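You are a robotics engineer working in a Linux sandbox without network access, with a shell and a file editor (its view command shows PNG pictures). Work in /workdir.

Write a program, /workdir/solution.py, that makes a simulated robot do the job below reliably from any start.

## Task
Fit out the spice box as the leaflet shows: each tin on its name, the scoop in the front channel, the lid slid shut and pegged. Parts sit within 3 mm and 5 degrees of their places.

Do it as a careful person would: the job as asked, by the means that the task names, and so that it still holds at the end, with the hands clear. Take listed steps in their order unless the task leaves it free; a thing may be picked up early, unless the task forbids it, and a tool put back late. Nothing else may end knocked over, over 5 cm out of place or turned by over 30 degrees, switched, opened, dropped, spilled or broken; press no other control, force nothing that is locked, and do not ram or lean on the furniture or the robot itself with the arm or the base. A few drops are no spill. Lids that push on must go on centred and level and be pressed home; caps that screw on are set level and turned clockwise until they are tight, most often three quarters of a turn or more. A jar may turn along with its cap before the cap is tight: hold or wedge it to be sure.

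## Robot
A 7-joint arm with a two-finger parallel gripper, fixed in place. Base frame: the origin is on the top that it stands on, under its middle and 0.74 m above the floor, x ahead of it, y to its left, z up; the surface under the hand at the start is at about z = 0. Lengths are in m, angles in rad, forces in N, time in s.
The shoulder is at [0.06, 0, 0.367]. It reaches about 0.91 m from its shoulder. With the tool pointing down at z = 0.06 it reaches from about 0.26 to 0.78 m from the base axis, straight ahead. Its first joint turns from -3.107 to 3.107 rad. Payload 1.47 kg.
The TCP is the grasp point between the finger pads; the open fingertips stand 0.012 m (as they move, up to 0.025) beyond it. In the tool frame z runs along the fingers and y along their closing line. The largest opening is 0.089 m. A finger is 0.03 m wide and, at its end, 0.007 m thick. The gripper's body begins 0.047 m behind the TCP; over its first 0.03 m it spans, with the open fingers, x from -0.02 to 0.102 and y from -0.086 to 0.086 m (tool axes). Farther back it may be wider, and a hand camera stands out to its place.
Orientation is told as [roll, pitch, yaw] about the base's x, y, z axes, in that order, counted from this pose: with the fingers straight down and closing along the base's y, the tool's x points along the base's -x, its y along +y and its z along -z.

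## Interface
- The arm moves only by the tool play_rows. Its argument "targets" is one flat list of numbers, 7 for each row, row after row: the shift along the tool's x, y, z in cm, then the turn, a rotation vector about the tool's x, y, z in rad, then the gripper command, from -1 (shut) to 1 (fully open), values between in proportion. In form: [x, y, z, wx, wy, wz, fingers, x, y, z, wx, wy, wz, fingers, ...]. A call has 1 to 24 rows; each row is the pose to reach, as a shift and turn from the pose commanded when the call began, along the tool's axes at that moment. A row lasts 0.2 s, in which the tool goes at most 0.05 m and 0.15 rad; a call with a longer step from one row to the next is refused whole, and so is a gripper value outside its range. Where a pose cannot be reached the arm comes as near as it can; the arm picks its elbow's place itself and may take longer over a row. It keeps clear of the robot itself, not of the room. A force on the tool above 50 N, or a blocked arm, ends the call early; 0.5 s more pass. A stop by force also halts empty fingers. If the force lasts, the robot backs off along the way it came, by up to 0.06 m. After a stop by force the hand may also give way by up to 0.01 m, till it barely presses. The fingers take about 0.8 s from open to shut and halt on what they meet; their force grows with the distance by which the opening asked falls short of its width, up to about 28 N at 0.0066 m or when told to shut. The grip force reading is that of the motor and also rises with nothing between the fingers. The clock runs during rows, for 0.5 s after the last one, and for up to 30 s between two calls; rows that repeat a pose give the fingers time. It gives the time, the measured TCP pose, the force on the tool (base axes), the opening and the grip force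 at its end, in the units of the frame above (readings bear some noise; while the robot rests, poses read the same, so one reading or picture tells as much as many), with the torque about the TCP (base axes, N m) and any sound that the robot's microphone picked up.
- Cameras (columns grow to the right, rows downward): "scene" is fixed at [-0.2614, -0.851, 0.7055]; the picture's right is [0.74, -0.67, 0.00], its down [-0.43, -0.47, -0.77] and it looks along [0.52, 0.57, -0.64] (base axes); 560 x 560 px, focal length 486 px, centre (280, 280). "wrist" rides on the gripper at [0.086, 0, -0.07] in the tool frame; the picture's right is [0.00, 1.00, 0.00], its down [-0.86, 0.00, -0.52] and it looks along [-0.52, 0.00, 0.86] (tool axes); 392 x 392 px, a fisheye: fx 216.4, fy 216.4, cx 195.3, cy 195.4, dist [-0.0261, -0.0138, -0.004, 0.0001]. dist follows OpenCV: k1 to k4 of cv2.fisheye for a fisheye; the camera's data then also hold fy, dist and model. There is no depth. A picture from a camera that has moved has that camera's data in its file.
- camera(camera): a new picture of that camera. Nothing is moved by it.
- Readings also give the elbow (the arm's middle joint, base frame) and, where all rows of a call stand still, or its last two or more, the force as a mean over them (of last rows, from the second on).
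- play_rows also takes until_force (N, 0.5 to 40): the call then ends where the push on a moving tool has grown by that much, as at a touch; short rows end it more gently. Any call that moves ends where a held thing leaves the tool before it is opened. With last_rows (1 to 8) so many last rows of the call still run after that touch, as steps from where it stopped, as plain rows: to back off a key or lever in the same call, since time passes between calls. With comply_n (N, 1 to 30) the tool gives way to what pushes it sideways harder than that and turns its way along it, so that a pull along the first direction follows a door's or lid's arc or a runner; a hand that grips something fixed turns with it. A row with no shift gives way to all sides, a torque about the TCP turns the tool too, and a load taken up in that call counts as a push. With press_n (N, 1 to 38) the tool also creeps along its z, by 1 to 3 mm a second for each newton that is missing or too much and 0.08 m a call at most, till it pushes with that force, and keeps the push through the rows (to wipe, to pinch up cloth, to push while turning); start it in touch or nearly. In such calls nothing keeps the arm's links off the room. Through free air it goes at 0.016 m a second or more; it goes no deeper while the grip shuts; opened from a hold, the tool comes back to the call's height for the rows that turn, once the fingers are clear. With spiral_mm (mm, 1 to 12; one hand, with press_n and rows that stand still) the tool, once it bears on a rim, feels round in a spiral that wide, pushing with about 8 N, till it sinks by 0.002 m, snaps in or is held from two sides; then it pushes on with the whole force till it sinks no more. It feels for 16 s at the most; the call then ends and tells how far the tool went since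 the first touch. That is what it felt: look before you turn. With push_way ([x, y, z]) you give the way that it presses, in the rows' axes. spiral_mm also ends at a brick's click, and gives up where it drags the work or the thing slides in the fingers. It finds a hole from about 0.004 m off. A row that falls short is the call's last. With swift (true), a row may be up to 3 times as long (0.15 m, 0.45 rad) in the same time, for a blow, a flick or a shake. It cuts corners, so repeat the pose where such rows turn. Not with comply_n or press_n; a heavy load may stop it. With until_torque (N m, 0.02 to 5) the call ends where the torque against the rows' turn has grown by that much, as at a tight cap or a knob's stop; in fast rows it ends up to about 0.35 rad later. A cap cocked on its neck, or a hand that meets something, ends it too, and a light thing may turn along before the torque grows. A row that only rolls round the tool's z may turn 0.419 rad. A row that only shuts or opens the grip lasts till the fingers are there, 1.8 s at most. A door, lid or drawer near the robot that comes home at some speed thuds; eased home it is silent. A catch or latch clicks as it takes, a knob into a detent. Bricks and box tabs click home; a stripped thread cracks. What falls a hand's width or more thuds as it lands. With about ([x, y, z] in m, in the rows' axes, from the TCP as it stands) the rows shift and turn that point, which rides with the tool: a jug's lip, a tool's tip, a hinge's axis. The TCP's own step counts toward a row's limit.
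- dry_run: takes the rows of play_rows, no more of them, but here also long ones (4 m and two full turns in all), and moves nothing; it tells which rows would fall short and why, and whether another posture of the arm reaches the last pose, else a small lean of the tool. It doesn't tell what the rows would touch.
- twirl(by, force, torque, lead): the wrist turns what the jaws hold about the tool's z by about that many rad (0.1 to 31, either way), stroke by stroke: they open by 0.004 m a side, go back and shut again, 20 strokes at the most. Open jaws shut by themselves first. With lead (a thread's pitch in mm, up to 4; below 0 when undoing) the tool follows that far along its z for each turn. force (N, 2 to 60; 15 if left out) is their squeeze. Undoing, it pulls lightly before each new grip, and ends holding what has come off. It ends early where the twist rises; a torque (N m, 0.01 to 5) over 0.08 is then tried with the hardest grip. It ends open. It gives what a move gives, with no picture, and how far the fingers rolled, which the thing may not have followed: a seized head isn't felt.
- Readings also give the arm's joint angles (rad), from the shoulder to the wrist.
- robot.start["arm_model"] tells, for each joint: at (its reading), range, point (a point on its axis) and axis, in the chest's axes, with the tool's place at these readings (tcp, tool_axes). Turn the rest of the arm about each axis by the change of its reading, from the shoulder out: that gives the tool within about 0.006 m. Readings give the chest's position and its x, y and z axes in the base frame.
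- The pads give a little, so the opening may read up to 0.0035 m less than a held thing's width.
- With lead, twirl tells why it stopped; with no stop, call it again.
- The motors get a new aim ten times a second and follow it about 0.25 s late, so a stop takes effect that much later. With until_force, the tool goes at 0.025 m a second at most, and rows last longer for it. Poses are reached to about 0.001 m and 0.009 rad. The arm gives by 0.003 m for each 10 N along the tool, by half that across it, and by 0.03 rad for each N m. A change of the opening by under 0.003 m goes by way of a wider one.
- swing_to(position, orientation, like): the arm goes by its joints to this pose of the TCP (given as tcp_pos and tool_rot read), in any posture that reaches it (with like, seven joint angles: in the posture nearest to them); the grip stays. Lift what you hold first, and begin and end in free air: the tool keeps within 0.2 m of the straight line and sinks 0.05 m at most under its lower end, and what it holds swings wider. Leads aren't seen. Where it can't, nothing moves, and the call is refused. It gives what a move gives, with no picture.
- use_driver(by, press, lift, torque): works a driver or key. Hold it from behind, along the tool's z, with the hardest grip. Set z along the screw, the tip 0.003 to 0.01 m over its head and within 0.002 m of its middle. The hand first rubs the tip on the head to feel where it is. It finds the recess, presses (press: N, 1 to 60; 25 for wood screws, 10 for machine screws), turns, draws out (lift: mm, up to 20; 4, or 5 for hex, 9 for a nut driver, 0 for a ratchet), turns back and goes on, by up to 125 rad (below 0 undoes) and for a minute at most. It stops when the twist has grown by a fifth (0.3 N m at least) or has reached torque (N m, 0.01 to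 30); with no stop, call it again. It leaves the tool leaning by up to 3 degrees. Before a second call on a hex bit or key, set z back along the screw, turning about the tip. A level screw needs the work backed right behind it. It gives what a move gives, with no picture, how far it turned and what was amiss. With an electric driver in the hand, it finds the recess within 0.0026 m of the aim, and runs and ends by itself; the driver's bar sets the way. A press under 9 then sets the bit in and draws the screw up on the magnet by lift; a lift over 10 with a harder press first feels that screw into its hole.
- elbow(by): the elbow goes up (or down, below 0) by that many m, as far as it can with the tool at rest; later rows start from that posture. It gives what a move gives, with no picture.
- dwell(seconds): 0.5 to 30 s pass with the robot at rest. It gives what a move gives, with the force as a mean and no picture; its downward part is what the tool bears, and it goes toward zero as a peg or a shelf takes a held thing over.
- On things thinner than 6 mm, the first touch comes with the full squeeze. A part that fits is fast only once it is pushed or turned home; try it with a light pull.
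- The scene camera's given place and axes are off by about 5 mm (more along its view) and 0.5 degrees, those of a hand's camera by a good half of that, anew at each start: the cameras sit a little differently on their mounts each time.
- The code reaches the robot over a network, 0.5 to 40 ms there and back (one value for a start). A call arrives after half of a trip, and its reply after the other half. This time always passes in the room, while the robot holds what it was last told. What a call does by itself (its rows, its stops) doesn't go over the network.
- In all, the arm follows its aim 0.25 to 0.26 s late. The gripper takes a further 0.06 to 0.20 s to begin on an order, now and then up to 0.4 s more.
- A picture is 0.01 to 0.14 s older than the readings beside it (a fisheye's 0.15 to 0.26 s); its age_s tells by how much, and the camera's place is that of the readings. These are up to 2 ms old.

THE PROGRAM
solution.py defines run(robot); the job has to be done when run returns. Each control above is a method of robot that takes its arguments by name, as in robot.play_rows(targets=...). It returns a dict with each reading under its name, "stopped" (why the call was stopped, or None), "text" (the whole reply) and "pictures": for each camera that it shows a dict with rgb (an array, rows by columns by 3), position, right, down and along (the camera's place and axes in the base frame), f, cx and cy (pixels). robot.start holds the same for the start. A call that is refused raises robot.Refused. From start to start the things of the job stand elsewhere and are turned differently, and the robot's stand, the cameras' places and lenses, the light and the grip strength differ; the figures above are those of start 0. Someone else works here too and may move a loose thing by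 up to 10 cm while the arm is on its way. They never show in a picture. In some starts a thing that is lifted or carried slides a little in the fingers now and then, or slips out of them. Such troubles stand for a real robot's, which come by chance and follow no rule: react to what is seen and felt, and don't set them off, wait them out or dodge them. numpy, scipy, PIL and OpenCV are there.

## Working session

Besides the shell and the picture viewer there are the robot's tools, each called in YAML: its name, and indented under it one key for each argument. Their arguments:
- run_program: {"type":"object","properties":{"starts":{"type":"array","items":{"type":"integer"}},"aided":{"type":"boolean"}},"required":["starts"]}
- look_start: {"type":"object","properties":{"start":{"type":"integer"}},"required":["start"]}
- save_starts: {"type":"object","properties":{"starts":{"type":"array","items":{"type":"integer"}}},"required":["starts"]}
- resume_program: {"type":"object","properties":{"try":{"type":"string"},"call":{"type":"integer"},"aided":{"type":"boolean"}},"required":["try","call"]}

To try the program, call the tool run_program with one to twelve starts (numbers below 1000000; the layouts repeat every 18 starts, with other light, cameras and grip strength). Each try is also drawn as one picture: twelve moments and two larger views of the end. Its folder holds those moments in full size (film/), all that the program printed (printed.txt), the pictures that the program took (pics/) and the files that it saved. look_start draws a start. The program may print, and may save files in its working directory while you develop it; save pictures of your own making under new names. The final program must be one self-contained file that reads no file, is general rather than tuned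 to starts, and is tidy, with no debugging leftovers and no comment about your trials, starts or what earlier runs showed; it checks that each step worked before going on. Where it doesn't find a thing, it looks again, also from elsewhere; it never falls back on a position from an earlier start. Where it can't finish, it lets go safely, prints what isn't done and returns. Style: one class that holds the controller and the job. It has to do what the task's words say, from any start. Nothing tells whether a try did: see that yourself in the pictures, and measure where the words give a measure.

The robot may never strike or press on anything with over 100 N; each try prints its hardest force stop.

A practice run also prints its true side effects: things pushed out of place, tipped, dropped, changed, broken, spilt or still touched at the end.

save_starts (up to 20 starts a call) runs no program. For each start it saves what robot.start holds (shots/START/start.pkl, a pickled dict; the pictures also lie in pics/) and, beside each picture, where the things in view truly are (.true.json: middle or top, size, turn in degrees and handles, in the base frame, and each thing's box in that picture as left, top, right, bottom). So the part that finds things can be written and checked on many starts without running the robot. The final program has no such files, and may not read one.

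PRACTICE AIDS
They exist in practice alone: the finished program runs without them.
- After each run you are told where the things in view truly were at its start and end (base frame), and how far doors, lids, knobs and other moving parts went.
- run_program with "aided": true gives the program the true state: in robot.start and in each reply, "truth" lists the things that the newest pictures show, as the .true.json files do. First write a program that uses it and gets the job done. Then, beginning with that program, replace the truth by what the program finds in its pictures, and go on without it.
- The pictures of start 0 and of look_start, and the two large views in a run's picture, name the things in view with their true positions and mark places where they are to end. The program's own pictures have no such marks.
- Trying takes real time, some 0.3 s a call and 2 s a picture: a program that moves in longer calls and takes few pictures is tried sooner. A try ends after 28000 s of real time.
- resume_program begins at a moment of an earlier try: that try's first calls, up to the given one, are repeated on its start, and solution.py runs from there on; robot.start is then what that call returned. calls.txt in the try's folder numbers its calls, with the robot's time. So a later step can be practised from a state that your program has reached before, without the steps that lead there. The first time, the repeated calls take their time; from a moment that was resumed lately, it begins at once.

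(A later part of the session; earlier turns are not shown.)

```bash
cd /workdir && cat src/find.py
```

```text
    # ----------------------------------------------------------------- looking

    def look(self):
        self.state = self.robot.dwell(seconds=0.6)
        return self.develop(self.robot.camera(camera='wrist')['pictures']['wrist'], self.hand, self.state['width'])

    def look_at(self, point, yaw, height, slant=10, aside=0.0):
        """A picture of a point, taken with the fingers down, the hand at a height and near a yaw."""
        def stand(turn):
            T = frame((*point[:2], height), yaw + turn * DEG) @ frame((0.086 - (height + 0.07 - point[2]) * np.tan(slant * DEG), aside, 0))
            T[:2, 3] = AXIS + (T[:2, 3] - AXIS) * np.clip(radius(T[:3, 3]), 0.24, 0.68) / radius(T[:3, 3])
            while self.collides(T, self.opening, self.leaflet, 0.02) or T[2, 3] < self.ceiling + 0.02:
                T[2, 3] += 0.02
            return T

        self.opening = self.opening if self.held else OPEN
        turn = min(range(-180, 180, 20), key=lambda turn: self.strain(stand(turn)) + abs(turn) / 90 + 20 * stand(turn)[2, 3])
        self.travel(stand(turn))
        return self.look()

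    def survey(self, out=0.33):
        """Pictures of the whole table from high up; the arm starts on them with its elbow up and its joints unwound."""
        self.fingers(OPEN)
        self.go(frame((0, 0, max(0, 0.36 - self.hand[2, 3]))) @ self.hand)
        ways = np.array([60, 20, -20, -60]) * DEG * np.copysign(1, self.hand[1, 3])
        stands = [(float(AXIS[0] + out * np.cos(way)), float(out * np.sin(way)), 0.36) for way in ways]
        for way, stand in zip(ways, stands):
            with suppress(self.robot.Refused):
                self.state = self.robot.swing_to(position=list(stand), orientation=[0, 0, float(wrap(way + np.pi))],
                                                 like=[float(way), -0.5, 0, 2.4, 0, 1.2, 0])
                break
        views = []
        for way, stand in zip(ways, stands):
            self.travel(frame(stand, way + np.pi, 0.45))
            views.append(self.look())
        return views

    def ground(self, views, paints, z):
        """For a grid of places at a height: the most and the mean that the views show of some paints."""
        grid = np.stack(np.meshgrid(np.arange(-0.15, 0.9, 0.004), np.arange(-0.9, 0.9, 0.004), [z], indexing='ij'), -1)[:, :, 0]
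        seen = np.array([self.in_sight(v, grid, self.leaflet) for v in views])
        shown = np.array([self.sample(sum(v.paint[p] for p in paints), self.project(v, grid)) for v in views]) * seen
        return grid, shown.max(0), shown.sum(0) / np.maximum(seen.sum(0), 1)

    def free_table(self, views, without=None):
        """A function that tells how far points are from anything that stands on the table."""
        grid, shown, _ = self.ground(views, ('table', 'black'), 0.003)
        free = cv2.medianBlur((shown > 0.5).astype(np.uint8), 3)
        under = (np.abs(apply(inv(self.box), grid)[..., :2]) < (0.101, 0.086)).all(2)
        free[under] = without == 'box'
        room = cv2.distanceTransform(cv2.morphologyEx(free, cv2.MORPH_CLOSE, np.ones((3, 3))), cv2.DIST_L2, 5) * 0.004

        def gap(points):
            i, j = np.moveaxis(np.round((points[..., :2] - grid[0, 0, :2]) / 0.004).astype(int), -1, 0)
            return room[np.clip(i, 0, room.shape[0] - 1), np.clip(j, 0, room.shape[1] - 1)]
        return gap

    def contents(self):
        """What may hide an edge in or near the box."""
        things = [(model, self.box @ T) for model, T in self.fitted]
        return things + ([(SHAPES[self.held], self.hand @ self.carried)] if self.held else [])

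    def find_box(self, views, calibrate=False):
        model = SHAPES['box' if self.fitted else 'empty box']
        for _, guess in self.scan(model, np.eye(4), views, (0.36, 0), 0.6, 0.004, self.leaflet, most=2):
            if not self.leaflet:
                self.leaflet = [(SHAPES['leaflet'], T) for mark, T in
                                self.scan(SHAPES['leaflet'], np.eye(4), views, guess[:2, 3], 0.55, 0.008, most=1) if mark > 0.12]
            middle = guess[:3, 3] + (0, 0, 0.04)
            stands = ((60, 0.2, 12), (130, 0.16, 25), (180, 0.24, 8), (230, 0.16, 12), (300, 0.2, 25)) if calibrate else ((180, 0.24, 8),)
            close = [self.look_at(middle, bearing(middle) + turn * DEG, z, slant) for turn, z, slant in stands]
            T = self.facing(self.scan(model, np.eye(4), close[-1:], middle, 0.12, 0.003, most=1)[0][1])
            close = [v for v in close if self.support(model, T, [v])[1] > 0.3]
            if len(close) < (4 if calibrate else 1):
                continue
            self.box, mount = T, self.mount
            T = self.fit(model, T, close, (5, 5, 0, 0, 0, 3), self.contents(), reaches=(6, 4, 3, 2, 1.5, 1.5), calibrate=calibrate)
            if self.support(model, T, close, self.contents())[0] > 0.7:
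                self.box = T
                return close
            self.mount = mount
        raise Trouble('the box was not found')

    def facing(self, T):
        """A pose found for the box, turned to face the way that the box did before."""
        return T if self.box is None else min(T, T @ mm(yaw=180), key=lambda pose: turn_of(inv(self.box) @ pose))

    def track_box(self, view):
        """Bring the box's pose up to date from a picture; False if it does not show the box near where it was."""
        model, before = SHAPES['box'], self.box
        for reach in (0, 0.03, 0.13):
            if reach:
                found = self.scan(model, np.eye(4), [view], before[:2, 3], reach, 0.0025, self.contents()[len(self.fitted):], most=1)
                self.box = self.facing(found[0][1])
            self.box = self.fit(model, self.box, [view], (3, 3, 0, 0, 0, 2), self.contents(), reaches=(4, 3, 2, 1.5))
            if self.support(model, self.box, [view], self.contents())[0] > 0.6:
                return True
        self.box = before
        return False

    def see_box(self, view):
        """Track the box, from higher up if need be; False if the hand had to move for it."""
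        if self.track_box(view):
            return True
        for height in (0.22, 0.3):
            if self.track_box(self.look_at(self.box[:3, 3], angles(self.hand)[0], height, 5)):
                return False
        if self.held:
            raise Trouble('the box is no longer in sight')
        self.find_box(self.survey())
        return False

    def take_stock(self, views):
        """Find the boards in a survey and take nearer pictures of each."""
        grid, _, shown = self.ground(views, ('board',), 0.01)
        shown[(np.abs(apply(inv(self.box), grid)[..., :2]) < (0.11, 0.095)).all(2)] = 0
        mask = cv2.morphologyEx((shown > 0.45).astype(np.uint8), cv2.MORPH_OPEN, np.ones((2, 2)))
        outlines = cv2.findContours(cv2.morphologyEx(mask, cv2.MORPH_CLOSE, np.ones((7, 7))), cv2.RETR_EXTERNAL, cv2.CHAIN_APPROX_SIMPLE)[0]
        rectangles = [cv2.minAreaRect(c) for c in sorted(outlines, key=cv2.contourArea)[::-1][:2] if cv2.contourArea(c) > 500]
        self.boards = [(slab(2 * height + 2, 2 * width + 2, 9), frame((*grid[0, 0, :2] + 0.004 * np.array([row, col]), 0), -turn * DEG))
                       for (col, row), (width, height), turn in rectangles]
        self.overview, self.emptied, self.parked = list(views), [], []
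        for middle in sorted((T[:3, 3] for _, T in self.boards), key=lambda p: np.linalg.norm(p - self.hand[:3, 3])):
            self.overview += [self.look_at(middle, bearing(middle) + turn * DEG, 0.26, 12) for turn in (125, 235)]

    def known(self):
        """All that stands in a known place and may hide a loose part."""
        return self.leaflet + [(SHAPES['box'], self.box)] + self.contents()

    def levels(self, name, point, reach):
        """The heights in mm of the flat tops that a part may rest on within reach of a point."""
        boxed = (np.abs(apply(inv(self.box), point)[:2]) < np.array([0.095, 0.08]) + reach).all()
        return [16] * (name == 'scoop') + [10, 0] + {'scoop': [38], 'lid': [58.1, 69], 'peg': [63.1]}.get(name, []) * int(boxed)

    def mark(self, name, T, views):
        """How well the pictures bear a part's pose out; 0 for a pose inside the table or the box, or that of a like part fitted already."""
        model, middle = SHAPES[name], apply(T, SHAPES[name].middle)
        inner = apply(inv(self.box), middle)
        if (apply(T, model.hull)[:, 2].min() < -0.003
                or (name == 'peg' and (np.abs(inner[:2]) < (0.093, 0.078)).all() and inner[2] < 0.06)
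                or any(other is model and np.linalg.norm(apply(pose, model.middle) - middle) < 0.012 for other, pose in self.contents())):
            return 0.0
        return np.prod(self.support(model, T, views, self.known()))

    def refine(self, name, T, views):
        """The mark and the best fit near a rough pose; the part keeps its height and its lean, but for a scoop that may be rolled."""
        model, upright = SHAPES[name], tilt_of(T) < 0.6
        pivot = frame(apply(T, model.middle), angles(T)[0] if upright else 0)
        play = (3, 3, 0, 0, 0, 3 * bool(model.period or tilt_of(T) % np.pi > 0.01))
        starts = [mm(x, yaw=yaw) for x in (0, -3, 3) for yaw in (0, -2, 2)] if 'divider' in name else [np.eye(4)]
        if name == 'lid':
            T = self.hole_last(self.fit(model, T, views, play, self.known(), pivot), views)
        fits = [(1, self.fit(model, pivot @ start @ inv(pivot) @ T, views, play, self.known(), pivot, (4, 3, 2, 1.5))) for start in starts]
        if name == 'scoop' and upright:
            fits += [(0.85, self.fit(model, pivot @ mm(roll=roll) @ inv(pivot) @ T, views, (3, 3, 2, 12, 3, 3), self.known(), pivot, (4, 3, 2, 1.5)))
                     for roll in (0, -20, 20)]
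        return max(((trust * self.mark(name, T, views), T) for trust, T in fits), key=first)

    def spot(self, name, views, point, reach, rests):
        """The best mark and pose of a part that lies in one of some ways within reach of a point."""
        found = [self.refine(name, T, views) for rest in rests
                 for _, T in self.scan(SHAPES[name], rest, views, point, reach, 0.002 if reach > 0.05 else 0.0013, self.known(), most=2)]
        self.note('spot', name, round(max(found, key=first)[0], 2), max(found, key=first)[1])
        return max(found, key=first)

    def inspect(self, name, views, point):
        """The mark and the pose of a part that may lie or lean in any way near a point; the first picture is from above."""
        model, kind, eye = SHAPES[name], KINDS[name], self.eye(views[0])
        boxed = (np.abs(apply(inv(self.box), point)[:2]) < (0.13, 0.115)).all()
        guesses = [guess for way in RESTS[kind] + LEANS[kind] for z in [7] + [35, 62] * int(boxed)
                   for guess in self.scan(model, laid(name, *way, z), views[:1], point, 0.045, (1.3 if name == 'peg' else 2.4) * MM, self.known(), most=1)]

        def fitted(T, play, reaches):
            T = self.fit(model, T, views, play, self.known(), frame(apply(T, model.middle)), reaches)
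            return self.mark(name, T, views), T

        fits = []
        for _, T in sorted(guesses, key=first, reverse=True)[:12]:
            ray = eye - apply(T, model.middle)
            fits += [fitted(frame(ray / ray[2] * rise * MM) @ T, (5, 5, 5, 10, 10, 5), (7, 5, 3, 2)) for rise in (-14, -7, 0, 7, 14, 24)]
        for size in (12, 6, 3):
            best = max(fits, key=first)[1]
            middle = frame(apply(best, model.middle), angles(best)[0])
            starts = [middle @ twist(sign * size * np.repeat([0.5 * MM, DEG], 3) * np.eye(6)[k]) @ inv(middle) @ best for k in range(6) for sign in (-1, 1)]
            starts += [best @ mm(z=44, roll=180)] * (kind == 'divider') + [best @ mm(z=12, roll=180)] * (kind == 'scoop')
            fits += [fitted(T, (3, 3, 3, 6, 6, 3), (4, 3, 2, 1.5)) for T in starts]
        mark, best = max(fits, key=first)
        middle = apply(best, model.middle)
        if not model.period:
            best = frame(best[:3, 3], np.arctan2(best[1, 2], best[0, 2]), tilt_of(best))
        fits = [(0.88 * mark, self.hole_last(best, views) if name == 'lid' else best)]
        for way, z, turn in product(RESTS[kind], self.levels(name, middle, 0.02), (0, 180)[:1 + (kind == 'divider')]):
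            rest = laid(name, *way, z)
            change = best @ mm(yaw=turn) @ inv(rest)
            flipped = kind == 'divider' and way == (0, 0) and tilt_of(change) > 2.9
            if (tilt_of(change) < 0.25 or flipped) and abs(apply(rest, model.middle)[2] - middle[2]) < 0.007:
                fits.append(self.refine(name, frame((*middle[:2], 0), angles(change)[0]) @ rest, views))
        mark, best = max(fits, key=first)
        self.note('inspect', name, round(mark, 2), best)
        return mark, best

    def guesses(self, name, views, centres, reach, ways, others, most, emptied=()):
        """Rough poses of a part in wide pictures, the likeliest first, each in a place of its own."""
        model, out = SHAPES[name], []
        found = [guess for centre in centres for way in ways for z in self.levels(name, centre, reach) if z in (10, 58.1, 63.1)
                 for guess in self.scan(model, laid(name, *way, z), views, centre, reach, 0.003 if reach < 0.5 else 0.004, others)]
        seen = list(emptied) + [apply(pose, model.middle) for other, pose in self.contents() if other is model]
        for mark, T in sorted(found, key=first, reverse=True):
            middle = apply(T, model.middle)
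            if len(out) < most and all(np.linalg.norm((middle - p)[:2]) > 0.025 for p in seen):
                self.note('guess', name, round(mark, 2), T)
                seen.append(middle)
                out.append(T)
        return out

    def leads(self, name):
        """Places to look for a part, and whether it may have fallen there: where it was last, then all over the table."""
        ways = RESTS[KINDS[name]]
        if self.last_seen is not None:
            point, self.last_seen = self.last_seen, None
            wide = self.look_at(point, angles(self.hand)[0], 0.24, 5)
            self.track_box(wide)
            yield from ((T, True) for T in self.guesses(name, [wide], [point], 0.17, ways, self.known(), 2) + [frame(point)])
        else:
            middles, others = [T[:3, 3] for _, T in self.boards], self.leaflet + [(SOLID_BOX, self.box)]
            yield from ((T, False) for T in self.guesses(name, self.overview, middles, 0.3, ways[:1 + (name == 'peg')], others, 2, self.emptied))
        for out in (0.33, 0.4):
            views = self.survey(out)
            self.find_box(views)
            self.take_stock(views)
            yield from ((T, True) for T in self.guesses(name, self.overview, [np.array([0.25, 0, 0])], 0.66, ways, self.known(), 4))

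    def find(self, name):
        """A loose part's pose and the close pictures that show it."""
        model, ways = SHAPES[name], RESTS[KINDS[name]][:1 + (name == 'peg')]
        for guess, fallen in self.leads(name):
            point, rise = apply(guess, model.middle), 0.04 * (name == 'lid')
            if not fallen:
                yaw = angles(guess)[0] if model.period else angles(self.box)[0]
                yaw = min(yaw, yaw + np.pi, key=lambda a: self.strain(frame(point, a)))
                views = [self.look_at(point, yaw, 0.15 + rise, 10, 0.04 * ('divider' in name))]
                for reach in (0.025, 0.13):
                    mark, T = self.spot(name, views, point, reach, [laid(name, *way, z) for way in ways for z in self.levels(name, point, 0)])
                    if mark > 0.45:
                        return T, views
                point = apply(T, model.middle) if mark > 0.25 else point
            rise += max(0, point[2] - 0.04)
            views = [self.look_at(point, bearing(point) + turn * DEG, z + rise, slant) for turn, z, slant in ((180, 0.17, 3), (110, 0.14, 27), (250, 0.14, 27))]
            mark, T = self.inspect(name, views, point)
            if mark > 0.36:
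                return T, views
        raise Trouble(f'the {name} was not found')
```

```bash
cd /workdir && sed -n 1,300p src/job.py
```

```text
    # ---------------------------------------------------------------- handling

    @staticmethod
    def grasps(name, pose):
        """(cost, the hand's pose in the part's frame) for the ways to take a part that can go on to its place."""
        if name == 'peg' and 1.3 < tilt_of(pose) < 1.85:
            level = inv(pose) @ frame(apply(pose, np.array([0, 0, 29 * MM])), np.arctan2(pose[1, 2], pose[0, 2]))
            return [(0, level @ mm(-10.6, 0, 5.1, pitch=45) @ mm(z=25))]
        if tilt_of(pose) > (0.55 if name in (*TINS, 'lid') else 0.2):
            return []
        if name == 'long divider':
            return [(0, mm(0, 0, 50, yaw)) for yaw in (0, 180)]
        if name == 'short divider':
            return [(0, mm(yaw=yaw) @ mm(22, 0, 50)) for yaw in (0, 180)]
        if name == 'scoop':
            return [(0.3 * (yaw == 0), mm(-25, 0, 28.5, yaw)) for yaw in (0, 180)]
        if name == 'lid':
            return [(abs(yaw) / 30 + back / 60 + abs(lean) / 12, mm(z=20, yaw=yaw + back, pitch=lean) @ mm(z=16 + abs(lean) / 8))
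                    for yaw in range(-30, 31, 15) for back in (0, 180) for lean in (0, -15, 15)]
        if name == 'peg':
            return [(0, mm(z=48, yaw=yaw)) for yaw in range(0, 360, 20)]
        return [(abs(lean) / 10, mm(z=40, yaw=yaw, pitch=lean) @ mm(z=19.5 + abs(lean) / 4)) for yaw in (0, 90, 180, 270) for lean in (0, -12)]

    @staticmethod
    def seats(name, place, grasp):
        """(cost, pose in the box's frame) in which a part may be let go."""
        if name == 'scoop':
            return [(0, place @ mm(55, 1.5, 0) @ mm(pitch=14) @ mm(-55))]
        if name == 'peg' and tilt_of(grasp) > 0.3:
            return [(abs(yaw) / 20, place @ frame(yaw=yaw * DEG - np.arctan2(grasp[1, 2], grasp[0, 2]))) for yaw in (0, -20, 20, -40, 40, -70, 70)]
        if name == 'peg':
            return [(abs(yaw) / 200, place @ frame(yaw=yaw * DEG - angles(grasp)[0])) for yaw in range(-180, 180, 45)]
        if name in TINS:
            return [(3 * (yaw != 0), place @ mm(yaw=yaw)) for yaw in (0, 90, 180, 270)]
        return [(0, place @ mm(yaw=yaw)) for yaw in (0, 180)[:1 + ('divider' in name)]]

    def awkward(self, T):
        """The cost of taking a part with the hand at a pose; it is high near poses that have failed."""
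        tips = T @ mm(z=-20)
        return self.strain(T) + sum(3 for B in self.blocked if np.linalg.norm((B @ mm(z=-20) - tips)[:3, 3]) < 0.012
                                    and tilt_of(inv(B) @ T) < 0.35 and abs(B[:3, 1] @ T[:3, 1]) > 0.9)

    def open_way(self, T, wide, near):
        """Whether the open hand can come down its axis to a pose."""
        return not (self.collides(T, wide, self.leaflet, 0.005) or any(self.collides(T @ mm(z=z), wide, near, 0.001) for z in (0, 10, 25, 45)))

    def options(self, name, pose, place, near):
        """(cost, grasp, seat), the best first, for each way to take a part and fit it that looks clear."""
        out, (usual, width, _) = [], JAWS[name]
        for cost, T in self.grasps(name, pose):
            wide = next((wide for wide in (usual, width + 0.006) if self.open_way(pose @ T, wide, near)), None)
            for extra, seat in self.seats(name, place, T) if wide else ():
                ends = [self.box @ seat @ T] + [self.box @ frame((RUN_UP, 0, 0)) @ seat @ T] * (name == 'lid')
                out.append((cost + extra + (wide < usual) + self.awkward(pose @ T) + sum(map(self.strain, ends))
                            + 0.05 * turn_of(inv(self.hand) @ pose @ T), grip(T, width, wide), seat))
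        return sorted((option for option in out if option[0] < 10), key=first)

    @staticmethod
    def landing_costs(grasp, costs, poses):
        """The cost of each landing for a part held so: endless where the hand would lean too far or meet the table."""
        lean = np.arccos(np.clip(poses[:, 2, :3] @ grasp.held[:3, 2], -1, 1)) / DEG
        points = apply(grasp.held, np.vstack([hand_points(grasp.width), hand_points(grasp.wide)]))
        lowest = (points @ poses[:, 2, :3].T).min(0) + poses[:, 2, 3]
        return np.where((lean < 76) & (lowest > 0.2 * MM), costs + (lean / 50) ** 2, np.inf)

    def regrasps(self, name, pose, near):
        """Ways to take a part that only serve to lay it down better, the best first."""
        model, ways, found = SHAPES[name], landings(name), []
        pads = [(0, 0, 11), (0.3, 0, 7), (0.6, 0, 4), (0.9, 0, 2.6), (0.6, 8, 7), (0.6, -8, 7), (1.2, 12, 3), (1.2, -12, 3)]
        for (cost, pinch, width, twists), turn in product(pinches(name), range(0, 360, 10)):
            for roll in twists:
                hand, squared = pinch @ mm(roll=roll) @ mm(pitch=turn), pinch @ mm(pitch=turn)
                lean, across = tilt_of(pose @ hand) / DEG, width * (np.cos(roll * DEG) + 0.85 * abs(np.sin(roll * DEG)))
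                for flip, (loose, aside, depth), spare in product((0, 180), pads, (0.012, 0.0065)) if lean < 58 else ():
                    pad = mm(yaw=flip) @ mm(aside, 0, finger_reach(width) - depth)
                    grasp = grip(hand @ pad, width, round(across + spare, 4), squared @ pad)
                    if apply(pose @ grasp.T, hand_points(grasp.wide))[:, 2].min() > 0:
                        found.append((cost + loose + 0.6 * (spare < 0.01) + abs(roll) / 25 + (lean / 50) ** 2
                                      + self.awkward(pose @ grasp.T) + self.landing_costs(grasp, *ways).min(), grasp))
        itself = [(model, np.eye(4))]
        for cost, grasp in sorted(found, key=first):
            part = apply(inv(grasp.T), model.hull)
            if (cost < 22 and part[np.abs(part[:, 0] + 0.035) < 0.07, 2].max() < 0.038
                    and not self.collides(grasp.held, grasp.width, itself, -0.001)
                    and not any(self.collides(grasp.T @ mm(z=z), grasp.wide, itself, 0.001) for z in (0, 8, 20))
                    and self.open_way(pose @ grasp.T, grasp.wide, near)):
                self.note('regrasp', round(cost, 1), grasp.T, grasp.width, grasp.wide)
                yield grasp

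    def neighbours(self, name, pose, views):
        """What stands so near a part that the fingers have to mind it; other loose parts count once it has strayed."""
        near = [TABLE, (SHAPES['box'], self.box)] + self.boards + self.contents()
        point = apply(pose, SHAPES[name].middle)
        loose = {other for other, _ in STEPS[len(self.fitted) + 1:]} if len(views) > 1 else set()
        for other in sorted(loose | ({'block'} if loose or name == 'peg' else set())):
            model, hiding = SHAPES[other], self.known() + [(SHAPES[name], pose)]
            for _, T in self.scan(model, mm(z=16 if other == 'scoop' else 10), views, point, 0.07 + model.hull[:, 0].max(), 0.002, hiding, most=1):
                T = self.fit(model, T, views, (2, 2, 0, 0, 0, 3 * bool(model.period)), hiding)
                if np.prod(self.support(model, T, views, hiding)) > 0.4 and np.linalg.norm((apply(T, model.middle) - point)[:2]) > 0.012:
                    self.note('near', other, T)
                    near.append((model, T))
        return near

    def can_take(self, pose, grasp):
        goal = pose @ grasp.T
        return self.reachable([goal @ mm(z=60), goal @ mm(z=22), goal, frame((0, 0, 0.012)) @ goal], grasp.wide)

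    def lettering(self, pose, view):
        """A tin's pose turned so that its name reads from -y, as the labels in the box do."""
        ticks = np.arange(-24, 24.1, 0.5)
        top = self.sample(view.rgb, self.project(view, apply(pose, MM * lattice(ticks, ticks, [30]).reshape(97, 97, 3))), cv2.INTER_CUBIC).mean(2)
        fine = np.abs(top - cv2.GaussianBlur(top, (0, 0), 2.5))
        band = lattice(np.arange(-12, 12.1), np.arange(-16.5, -11.4), [0])
        yaw = max(range(0, 360, 2), key=lambda a: np.sqrt(self.sample(fine, 2 * apply(mm(yaw=a), band)[:, 1::-1] + 48)).mean())
        return pose @ mm(yaw=yaw)

    def look_again(self, name, pose, views):
        """A part's pose with one more picture, taken from right above it."""
        middle = apply(pose, SHAPES[name].middle)
        rests = [frame((-middle[0], -middle[1], 0)) @ pose]
        if len(views) == 1:
            rests += [laid(name, 90 * (tilt_of(pose) > 1), 0, z) for z in self.levels(name, middle, 0)]
        mark, now = self.spot(name, views + [self.look()], middle, 0.008, rests)
        if mark < 0.33:
            raise Trouble(f'the {name} is no longer where it was seen')
        spins = (0, 180) if SHAPES[name].period else range(360)
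        return min((now @ mm(yaw=spin) for spin in spins), key=lambda T: turn_of(inv(pose) @ T))

    def take(self, name, pose, grasp, views=None):
        """Grip a part; with the pictures that showed it, look once more first."""
        self.opening = grasp.wide
        self.travel(pose @ grasp.T @ mm(z=60))
        pose = self.look_again(name, pose, views) if views else pose
        goal, middle = pose @ grasp.T, apply(pose, SHAPES[name].middle)
        self.last_seen = middle * (1, 1, 0)
        self.blocked.append(goal)
        self.settle(goal @ mm(z=22))
        # Fingertips that go down almost to the top on which the part lies feel for that top, then rise by their arc.
        low = apply(goal, hand_points(grasp.width))[:, 2].min() < apply(pose, SHAPES[name].hull)[:, 2].min() + 0.002
        arc = (finger_reach(grasp.width) - finger_reach(grasp.wide)) * MM
        met = self.touch(goal @ frame((0, 0, -(arc + 0.002) * low)), 3, 0.002)
        if met and (inv(goal) @ self.hand)[2, 3] > 0.003:
            raise Trouble(f'the fingers met something on their way to the {name}')
        if met:
            self.move(frame((0, 0, arc + 0.0006)) @ self.hand, rest=1)
        elif np.abs((inv(goal) @ self.hand)[:2, 3]).max() > 0.6 * MM:
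            self.settle(goal)
        self.fingers(0)
        self.note('grip', name, self.state['width'], inv(goal) @ self.hand, met)
        if not grasp.width - 0.002 < self.state['width'] < grasp.width + 0.005:
            raise Trouble(f'the fingers did not close on the {name}')
        # The pads centre and square the part, so only the hand's miss along their faces counts.
        miss = inv(goal) @ self.hand
        self.gripped = self.carried = inv(grasp.held @ frame(miss[:3, 3] * (1, 0, 1), pitch=angles(miss)[1]))
        self.held, self.grasp, self.last_seen, self.blocked, self.ceiling = name, grasp, None, [], 0.0
        self.emptied.append(middle)
        self.parked = [p for p in self.parked if np.linalg.norm((p - middle)[:2]) > 0.06]

    def lift(self):
        """Raise the part just taken, and bring it out from under the robot's plate."""
        self.move(frame((0, 0, 0.012)) @ self.hand, step=0.006)
        up = frame((0, 0, 0.028)) @ self.hand
        self.move(up if tilt_of(up) < 0.1 or plate_gap(up[None, :3, 3]) > 0.09 else self.hand @ mm(z=28), step=0.015)
        out = frame((*0.01 * (self.hand[:2, 3] - AXIS) / radius(self.hand[:3, 3]), 0))
        clear = self.hand
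        while plate_gap(apply(clear, self.load())) < 0.012 or (self.held == 'lid' and radius(clear[:3, 3]) < 0.21):
            clear = out @ clear
        self.move(clear, step=0.015)

    def check_hold(self, view):
        """Measure how a tin, the lid or the peg sits in the fingers now; it may have slid down or swung between the pads."""
        model, pivot = SHAPES[self.held], frame((view.hand @ mm(z=-18))[:3, 3], angles(view.hand)[0])
        play = {'peg': (0.3, 0.3, 2, 0.5, 0.7, 0), 'lid': (0.7, 0.7, 2, 2, 3, 2)}.get(self.held, (0.4, 0.4, 2, 0.7, 2, 0))

        def fitted(start):
            T = self.fit(model, pivot @ start @ inv(pivot) @ view.hand @ self.gripped, [view], play, pivot=pivot)
            return self.support(model, T, [view])[0], inv(view.hand) @ T

        mark, self.carried = fitted(np.eye(4))
        swings = (0,) if self.held == 'peg' else (0, -4, 4, -9, 9)
        slid = max((fitted(mm(z=z, pitch=pitch)) for z in (0, -3, -6, -9) for pitch in swings), key=first)
        self.note('hold', self.held, round(mark, 2), mm(z=18) @ self.carried @ inv(self.gripped) @ mm(z=-18),
                  round(slid[0], 2), mm(z=18) @ slid[1] @ inv(self.gripped) @ mm(z=-18))
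        if slid[0] > mark + 0.12:
            self.gripped = self.carried = slid[1]

    def hand_for(self, pose):
        """The hand's pose that puts the held part at a pose in the box's frame."""
        return self.box @ pose @ inv(self.carried)

    def held_pose(self):
        """The held part's pose in the box's frame."""
        return inv(self.box) @ self.hand @ self.carried

    def line_up(self, pose):
        """Bring the held part to a pose in the box's frame, measuring both the box and the hold there."""
        for _ in range(4):
            self.travel(self.hand_for(pose))
            view = self.look()
            if self.held in (*TINS, 'lid', 'peg'):
                self.check_hold(view)
            if self.see_box(view) and np.linalg.norm((self.hand_for(pose) - self.hand)[:3, 3]) < 0.008:
                return
        raise Trouble('the box keeps moving')

    def depth_left(self, seat):
        return self.held_pose()[2, 3] - seat[2, 3]

    def let_go(self, opening=None):
        name = self.part_with()
        self.fingers(opening or JAWS[name][2])
        self.move(self.hand @ mm(z=20), step=0.008)
        self.move(self.hand @ mm(z=25) if opening else frame((0, 0, 0.05)) @ self.hand)

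    def clearings(self, name, rest):
        """(cost, pose) for a part let go in some way on free table; a divider on end is to lean on a wall of the box."""
        model, gap = SHAPES[name], self.free_table(self.overview)
        if 'divider' in name and abs(rest[2, 0]) > 0.9:
            along = rest[:3, 0] / rest[2, 0]
            rim = apply(rest, model.middle) + along * (0.069 - apply(rest, model.middle)[2])
            stand = frame(yaw=-np.arctan2(along[1], along[0])) @ frame(-rim * (1, 1, 0)) @ rest
            poses = [self.box @ mm(yaw=yaw) @ mm(-7 - (80.5 if yaw % 180 else 95.5), y) @ stand for yaw in range(0, 360, 90) for y in (-45, 0, 45)]
            return [(2 * (gap(apply(T, model.middle) - T[:3, 0] * T[2, 0] * 0.1) < 0.004), T) for T in poses]
        size = np.linalg.norm((model.hull - model.middle)[:, :2], axis=1).max()
        spots = lattice(np.arange(0, 0.7, 0.02), np.arange(-0.6, 0.6, 0.02), [0])
        room = np.min([gap(spots)] + [np.linalg.norm((spots - p)[:, :2], axis=1) - 0.05 for p in self.parked], axis=0)
        costs = 60 * np.maximum(0, size + 0.05 - room) + 1.5 * np.linalg.norm(spots - self.hand[:3, 3], axis=1)
        costs[(radius(spots) < 0.27) | (radius(spots) > 0.55) | (plate_gap(spots[:, None]) < size + 0.04)] = np.inf
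        out = []
        for _ in range(5):
            spot = spots[costs.argmin()]
            out += [(costs.min(), frame(spot, yaw * DEG) @ rest) for yaw in range(0, 360, 20)]
            costs[np.linalg.norm(spots - spot, axis=1) < 0.08] = np.inf
        return out

    def parking(self, name, place):
        """A pose on the table for the held part, in reach of the hand as it holds it now and as it will take it next."""
        costs, rests = landings(name)
        costs, near = self.landing_costs(self.grasp, costs, rests), [(SOLID_BOX, self.box)]
        tall = near + [(slab(*model.blocks[0, 1, :2] / MM, 58), T) for model, T in self.boards]

        def cost(T):
            goal = T @ inv(self.carried)
            yaw, pitch, roll = angles(goal)
            mirrored = frame(goal[:3, 3], yaw, -pitch, -roll)
            if self.grasps(name, T):
                ahead = min([option[0] for option in self.options(name, T, place, near)] + [10])
            else:
                ahead = self.strain(mirrored) + 3 * self.collides(mirrored, self.grasp.wide, self.leaflet, 0.01)
            return (self.strain(goal) + ahead + 3 * self.collides(goal, self.grasp.wide, tall, 0.005)
                    + 30 * (not self.open_way(goal, self.grasp.wide, near) or self.collides(goal, self.grasp.wide, self.leaflet, 0.02, self.load())))

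        for k in np.argsort(costs)[:min(6, np.isfinite(costs).sum())]:
            for mark, T in sorted(((extra + cost(T), T) for extra, T in self.clearings(name, rests[k])), key=first)[:8]:
                goal = T @ inv(self.carried)
                if mark < 25 and self.reachable([frame((0, 0, 0.04)) @ goal, goal, goal @ mm(z=45)], self.opening):
                    self.note('park', round(costs[k], 1), round(mark, 1), T, goal)
                    return T
        raise Trouble(f'found no place to lay the {name} down')

    def set_aside(self, name, place):
        """Put the held part down in the best way that its grasp allows; returns its pose."""
        for _ in range(3):
            pose = self.parking(name, place)
            goal = pose @ inv(self.carried)
            self.travel(frame((0, 0, max(0.03, self.clear_height(goal) - goal[2, 3]))) @ goal)
            self.touch(frame((0, 0, -0.012)) @ goal, 1.5, 0.003)
            if self.hand[2, 3] - goal[2, 3] < 0.016:
                break
            self.parked.append(apply(pose, SHAPES[name].middle))
        else:
            raise Trouble(f'something is in the way wherever the {name} is to be laid down')
        if 'divider' in name and tilt_of(pose) < 0.1:
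            self.touch(frame((0, 0, -0.006)) @ self.hand, 4, 0.002)
        pose = self.hand @ self.carried
        self.let_go(self.grasp.width + 0.012)
        top = apply(pose, SHAPES[name].hull)[:, 2].max()
        self.ceiling = top + 0.02 if top > 0.09 else 0.0
        return pose

    def fetch(self, name, place):
        """Find a part and take it in a way that suits its place, turning it over first if need be; returns its seat."""
        pose, views = self.find(name)
        for _ in range(6):
            near = self.neighbours(name, pose, views)
            pose = self.lettering(pose, views[0]) if name in TINS and tilt_of(pose) < 0.55 else pose
            for cost, grasp, seat in self.options(name, pose, place, near)[:8]:
                if self.can_take(pose, grasp):
                    self.note('take', name, round(cost, 1), pose @ grasp.T)
                    self.take(name, pose, grasp, views)
                    if not self.in_groove():
                        self.lift()
                    return seat
            grasp = next((g for g in islice(self.regrasps(name, pose, near), 150) if self.can_take(pose, g)), None)
            if grasp is None:
                raise Trouble(f'found no way to take the {name}')
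            self.take(name, pose, grasp)
            self.lift()
            pose = self.set_aside(name, place)
            pose, views = (pose, []) if self.ceiling else self.find(name)
```

```bash
cd /workdir && sed -n 301,600p src/job.py
```

```text
        raise Trouble(f'the {name} could not be turned the right way up')

    # ------------------------------------------------------------- the fitting

    def feel_down(self, seat, depth, step):
        """Lower the held part to within a depth of its seat; where it catches, try a few steps to each side."""
        ring_out = [(0, 1), (0, -1), (1, 0), (-1, 0), (1, 1), (-1, -1), (-1, 1), (1, -1), (0, 2), (0, -2), (2, 0), (-2, 0)]
        aim, lowest = seat, 1.0
        while True:
            self.touch(self.hand_for(frame((0, 0, depth - 0.004 if depth > 0.02 else -0.005)) @ aim), 1.2, 0.002)
            left = self.depth_left(seat)
            self.note('down', self.held, inv(seat) @ self.held_pose())
            if left < depth:
                return aim
            if left < lowest - 0.002:
                lowest, centre, nudges = left, aim, list(ring_out)
            if not nudges:
                raise Trouble(f'the {self.held} does not go in')
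            aim = mm(*step * seat[:2, :2] @ nudges.pop(0)) @ centre
            self.move(frame((0, 0, 0.0025)) @ self.hand)
            self.settle(self.hand_for(frame((0, 0, left + 0.0025)) @ aim))

    def gauge(self, name, seat):
        """Feel how a divider sits in the fingers, against the low wall and the high wall that it goes between."""
        way, reach, low, gap = {'long divider': ((-1, 0, 0), 82.3, 58, 0.75), 'short divider': ((0, 1, 0), 54, 54, 0.55)}[name]
        way = np.array(way, float)

        def at(shift, z):
            return self.hand_for(mm(*way * shift + (0, 0, z - 10)) @ seat)

        def correct(change):
            self.carried = inv(self.hand) @ self.box @ change @ self.held_pose()

        def drop(shift, z):
            """How much lower than thought the divider hangs where it comes down on a wall's top."""
            self.move(at(shift, 10 + self.depth_left(seat) / MM), step=0.01)
            if not self.touch(at(shift, z - 15), 1.0, 0.002):
                raise Trouble(f"the {name} did not meet the box's wall")
            return 10 + self.depth_left(seat) / MM - z

        for _ in range(3):
            back = drop(-10, low)
            if abs(back) < 1.2:
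                break
            self.move(frame((0, 0, 0.03)) @ self.hand, step=0.01)
            front = drop(7, 69)
            middle = frame(self.held_pose()[:3, 3])
            correct(mm(z=-(front + back) / 2) @ middle @ twist(np.r_[0, 0, 0, np.cross((0, 0, 1), way) * (front - back) / (2 * reach - 8)]) @ inv(middle))
            self.note('gauge', round(back, 1), round(front, 1))
            self.move(at(7, 82), step=0.01)
        self.move(at(-10, low + 3))
        if not self.touch(at(8, low + 3), 0.7, 0.001):
            raise Trouble(f"the {name} did not meet the box's wall")
        shift = gap - (self.held_pose() - seat)[:3, 3] @ way / MM
        self.note('wall', round(back, 1), round(shift, 1))
        correct(mm(*way * shift))
        self.settle(at(0, low + 3))

    def slot_in(self, name, seat):
        """Put a divider down between its ribs."""
        for aside in (0, 0.8, -0.8):
            self.line_up(mm(z=85) @ seat)
            self.gauge(name, seat @ mm(y=aside))
            aim = self.feel_down(seat @ mm(y=aside), 0.0455 if name == 'long divider' else 0.042, 0.7)
            for force in (3, 6, 10):
                self.touch(self.hand_for(mm(z=-3) @ aim), force)
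                self.note('home', inv(seat) @ self.held_pose())
                if self.depth_left(seat) < 0.002:
                    return self.let_go()
            self.move(frame((0, 0, 0.085 - self.depth_left(seat))) @ self.hand, step=0.008)
        raise Trouble(f'the {name} does not go down')

    def lower_in(self, name, seat):
        """Lower a tin or the scoop into the box until it stands."""
        self.line_up(mm(z=75 if name in TINS else 48) @ seat)
        self.settle(self.hand_for(mm(z=54 if name in TINS else 26) @ seat), 0.6 * MM)
        aim = self.feel_down(seat, 0.008, 1.5 if name in TINS else 0.8)
        if np.abs((self.held_pose() - aim)[:2, 3]).max() > 0.6 * MM:
            self.settle(self.hand_for(frame((0, 0, self.depth_left(seat) + 0.0012)) @ aim))
        self.let_go()

    def in_groove(self):
        """Whether the hand holds the lid with its nose in the box."""
        x, y, z = self.held_pose()[:3, 3]
        return self.held == 'lid' and -0.005 < x < RUN_UP - 0.005 and abs(y) < 0.008 and 0.05 < z < 0.066

    def start_lid(self, seat):
        """Bring the lid in between the side walls with its nose dipped, let the low wall lift it level, and push it into the groove."""
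        def at(out, up):
            return frame((out, 0, up * MM)) @ seat

        for up in (4.5, 7, 2.5, 4.5):
            self.move(frame((0, 0, max(0, 0.015 - self.depth_left(seat)))) @ self.hand, step=0.008)
            self.line_up(at(RUN_UP, 16))
            knob, nose = apply(self.carried, MM * np.array([(0, 0, 20), (-90, 0, 0)]))
            dip = frame(knob, pitch=np.copysign(3.5 * DEG, nose[0])) @ frame(-knob)
            self.settle(self.hand_for(at(RUN_UP, up + 5.5)) @ dip)
            self.touch(self.hand_for(at(0.172, up + 5.5)) @ dip, 8, 0.002)
            self.note('porch', inv(seat) @ self.held_pose(), self.state['ft_force'])
            if self.held_pose()[0, 3] - seat[0, 3] < 0.178:
                self.move(self.hand_for(at(0.172, 0)) @ dip, step=0.002)
                self.gripped = self.carried = inv(dip) @ self.carried
                self.touch(self.hand_for(at(0.135, 0.3)), 8, 0.002)
                view = self.look()
                self.track_box(view)
                level = self.carried
                self.check_hold(view)
                self.note('entered', inv(seat) @ self.held_pose(), self.state['ft_force'])
                if self.held_pose()[0, 3] - seat[0, 3] < 0.15 and tilt_of(self.held_pose()) < 4 * DEG:
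                    self.carried = level
                    return
            self.touch(self.box @ frame((RUN_UP + 0.002 - self.held_pose()[0, 3], 0, 0)) @ inv(self.box) @ self.hand, 14, 0.004)
        raise Trouble('the lid does not enter its groove')

    def slide_lid(self, seat):
        """Slide the lid home, following the box if that gives way."""
        if not self.in_groove():
            self.start_lid(seat)
        for _ in range(6):
            out = self.held_pose()[0, 3] - seat[0, 3]
            goal = max(out - 0.062, -0.003) if out < 0.03 else max(out - 0.062, 0.015)
            step = frame((seat[0, 3] + goal - self.held_pose()[0, 3], -self.held_pose()[1, 3], 0))
            self.touch(self.box @ step @ inv(self.box) @ self.hand, 12, 0.004)
            self.track_box(self.look())
            self.note('slide', inv(seat) @ self.held_pose(), self.box, self.state['ft_force'])
            if goal < 0 and self.held_pose()[0, 3] - seat[0, 3] < 0.002:
                break
        self.let_go()

    def push_peg(self, seat):
        """Feel the peg's height on the lid, then put it through the lid into the box's hole."""
        self.line_up(mm(-10, 0, 48) @ seat)
        if not self.touch(self.hand_for(mm(-10, 0, 10) @ seat), 1.0, 0.002):
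            raise Trouble('the peg did not meet the lid')
        self.carried = inv(self.hand) @ frame((0, 0, 0.018 - self.depth_left(seat))) @ self.hand @ self.carried
        self.move(self.hand_for(mm(-10, 0, 21) @ seat))
        self.settle(self.hand_for(mm(z=21) @ seat), 0.3 * MM)
        aim = self.feel_down(seat, 0.015, 1.2)
        for force in (3, 8, 15):
            self.touch(self.hand_for(mm(z=-2) @ aim), force, 0.002)
            self.note('peg', inv(seat) @ self.held_pose(), self.state['ft_force'])
            if self.depth_left(seat) < 0.002:
                break
        if self.depth_left(seat) > 0.008:
            raise Trouble('the peg does not go in')
        self.let_go()

    def press(self, point, force, shift=(0, 0, 0)):
        """Press the shut fingertips on a point of the box's frame and drag it by a shift; returns the height at which they bore."""
        stands = [self.box @ frame(point, yaw) @ mm(z=finger_reach(0)) for yaw in (0, np.pi)]
        goal = min(stands, key=lambda T: self.strain(T) + 0.1 * turn_of(inv(self.hand) @ T))
        self.opening = 0.0
        self.travel(goal @ mm(z=45))
        self.settle(goal @ mm(z=12))
        self.touch(goal @ mm(z=-3), force, 0.002)
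        height = point[2] + (self.hand - goal)[2, 3]
        self.note('press', round(height / MM, 1), np.round(np.array(shift) / MM, 1), self.state['ft_force'])
        if np.any(shift) and height < point[2] + 0.004:
            way = self.box[:3, :3] @ shift
            self.play(self.route([frame(way) @ self.hand], step=0.002)[:21] + [frame(way) @ self.hand] * 2, press_n=force)
        self.move(self.hand @ mm(z=50), step=0.012)
        return height

    def seated(self, name, place):
        """Look at a part's place; how far the part lies from it in the box's frame, or None if it is not there."""
        model = SHAPES[name]
        self.fitted.append((model, place))
        try:
            for _ in range(2):
                view = self.look_at(apply(self.box @ place, model.middle), angles(self.hand)[0], 0.19 if name in ('lid', 'long divider') else 0.15, 8)
                if self.see_box(view):
                    break
        finally:
            self.fitted.pop()
        others = [(SHAPES['box'], self.box)] + self.contents()
        starts = [self.box @ mm(x) @ place for x in {'scoop': (0, -5, 5, -10, 10, -16, 16), 'lid': (0, 4, 8)}.get(name, (0,))]
        fits = [self.fit(model, T, [view], (2, 2, 0.5, 0, 0, 2 * bool(model.period)), others, reaches=(4, 3, 2, 1.5)) for T in starts]
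        (edges, paints), T = max(((self.support(model, T, [view], others), T) for T in fits), key=lambda f: f[0][0])
        self.note('seated', name, round(edges, 2), round(paints, 2), inv(self.box @ place) @ T)
        return (inv(self.box) @ T - place)[:3, 3] * (1, 1, 0) if edges > 0.45 and (paints > 0.25 or 'divider' in name) else None

    def make_good(self, name, place):
        """Check that a part is in its place, and coax it there if it is a little off."""
        if name == 'peg':
            if abs(self.press(apply(place, np.array([0, 0, 36 * MM])), 8) - place[2, 3] - 0.036) > 0.0035:
                raise Trouble('the peg is not home')
            return
        top = {'scoop': (-25, 0, 12), 'lid': (0, 0, 27)}.get(name, (0, 0, 46))
        for tries_left in (2, 1, 0):
            off = self.seated(name, place)
            if off is None:
                raise Trouble(f'the {name} is not in its place')
            if 'divider' in name or np.linalg.norm(off) < (0.0018 if tries_left else 0.0028):
                return
            if tries_left:
                self.press(apply(place, MM * np.array(top)) + off, 8 if name == 'lid' else 3, -off * (1.5 if name == 'lid' else 1))
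        raise Trouble(f'the {name} does not stay in its place')

    def make_room(self):
        """If the robot's plate or column is in the way of the lid's run-up, slide the box round until it is not."""
        rim = MM * np.array([p for p in lattice(np.linspace(-96, 96, 13), np.linspace(-81, 81, 11), [0]) if abs(p[0]) > 95 or abs(p[1]) > 80])

        def room(T):
            start = T @ frame((RUN_UP + 0.002, 0, 0))
            return min(plate_gap(apply(start, rim * (0.98, 0.93, 1))), radius(start[:3, 3]) - 0.18)

        for _ in range(3):
            if room(self.box) > 0.006:
                return
            middle, yaw = self.box[:3, 3], angles(self.box)[0]
            gap = self.free_table([self.look_at(middle, bearing(middle) + turn * DEG, 0.3, 5) for turn in (90, 180, 270)] + self.overview, 'box')
            shifts = lattice(np.arange(-0.12, 0.121, 0.01), np.arange(-0.12, 0.121, 0.01), np.arange(-120, 121, 6) * DEG)
            for dx, dy, turn in sorted(shifts, key=lambda s: np.hypot(s[0], s[1]) + 0.1 * abs(s[2])):
                way = [frame(middle + np.array([dx, dy, 0]) * min(1, 2 * s), yaw + turn * s * s) for s in np.linspace(1, 0.125, 8)][::-1]
                if room(way[-1]) > 0.022 and all(gap(apply(T, rim)).min() > 0.006 and plate_gap(apply(T, rim)) > 0.004 for T in way):
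                    break
            else:
                raise Trouble('there is no room to slide the lid in')
            grips = [mm(-3.5, y, 78, turn) for y in (-76, 76) for turn in (0, 180)]
            grip = min(grips, key=lambda g: max(self.strain(T @ g) for T in [self.box] + way) + 20 * max(0, 0.09 - plate_gap((self.box @ g)[None, :3, 3])))
            self.note('room', way[-1], grip)
            self.opening = 0.02
            self.travel(self.box @ grip @ mm(z=60))
            before = self.box
            if not self.see_box(self.look()) or np.linalg.norm((self.box - before)[:3, 3]) > 0.005:
                continue
            self.settle(self.box @ grip @ mm(z=22))
            if not self.touch(self.box @ grip, 5):
                self.fingers(0)
                for T in way:
                    self.move(T @ grip, step=0.008)
                self.box = way[-1]
                self.fingers(0.02)
            self.move(self.hand @ mm(z=50), step=0.015)
            self.see_box(self.look_at(self.box[:3, 3], angles(self.hand)[0], 0.2))
            self.note('moved', self.box)

    def fit_part(self, name, place):
        if name == 'lid':
            self.make_room()
        seat = self.fetch(name, place)
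        if name == 'lid':
            self.slide_lid(seat)
        elif name == 'peg':
            self.push_peg(seat)
        elif 'divider' in name:
            self.slot_in(name, seat)
        else:
            self.lower_in(name, seat)
        self.make_good(name, place)
        self.fitted.append((SHAPES[name], place))
        self.last_seen, self.blocked = None, []

    def recover(self, place):
        """Draw the hand back and empty it."""
        if self.held and self.in_groove():
            self.touch(self.box @ frame((RUN_UP + 0.002 - self.held_pose()[0, 3], 0, 0)) @ inv(self.box) @ self.hand, 14, 0.004)
        if not self.held and self.opening == 0 and self.state['width'] > 0.002:
            self.fingers(min(self.state['width'] + 0.006, OPEN))
        if not self.held:
            self.go(self.hand @ mm(z=30), step=0.012)
        self.go(frame((0, 0, max(0.0, self.clear_height(self.hand) - self.hand[2, 3]))) @ self.hand, step=0.012)
        if self.held:
            self.set_aside(self.held, place)

    def prepare(self):
        views = self.survey()
        self.find_box(views, calibrate=True)
        self.take_stock(views)
        self.make_room()

    def persist(self, action, place=None, tries=5):
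        """Do one step, starting it afresh after a mishap; True once it has worked."""
        for _ in range(tries):
            try:
                action()
                return True
            except (Trouble, self.robot.Refused) as trouble:
                print(f'Mishap: {trouble}.')
                self.note('TROUBLE', trouble)
            for _ in range(2):
                try:
                    self.recover(place)
                    break
                except (Trouble, self.robot.Refused) as trouble:
                    print(f'Mishap: {trouble}.')
                    self.note('TROUBLE', trouble)
        return False

    def run(self):
        if self.fitted or self.persist(self.prepare):
            for name, place in STEPS[len(self.fitted):]:
                self.checkpoint()
                if not self.persist(lambda: self.fit_part(name, place), place):
                    break
        self.go(frame((0, 0, 0.08)) @ self.hand)
        left = [name for name, _ in STEPS[len(self.fitted):]]
        print('Not done: ' + ', '.join(left) + '.' if left else 'The spice box is fitted out, shut and pegged.')
```

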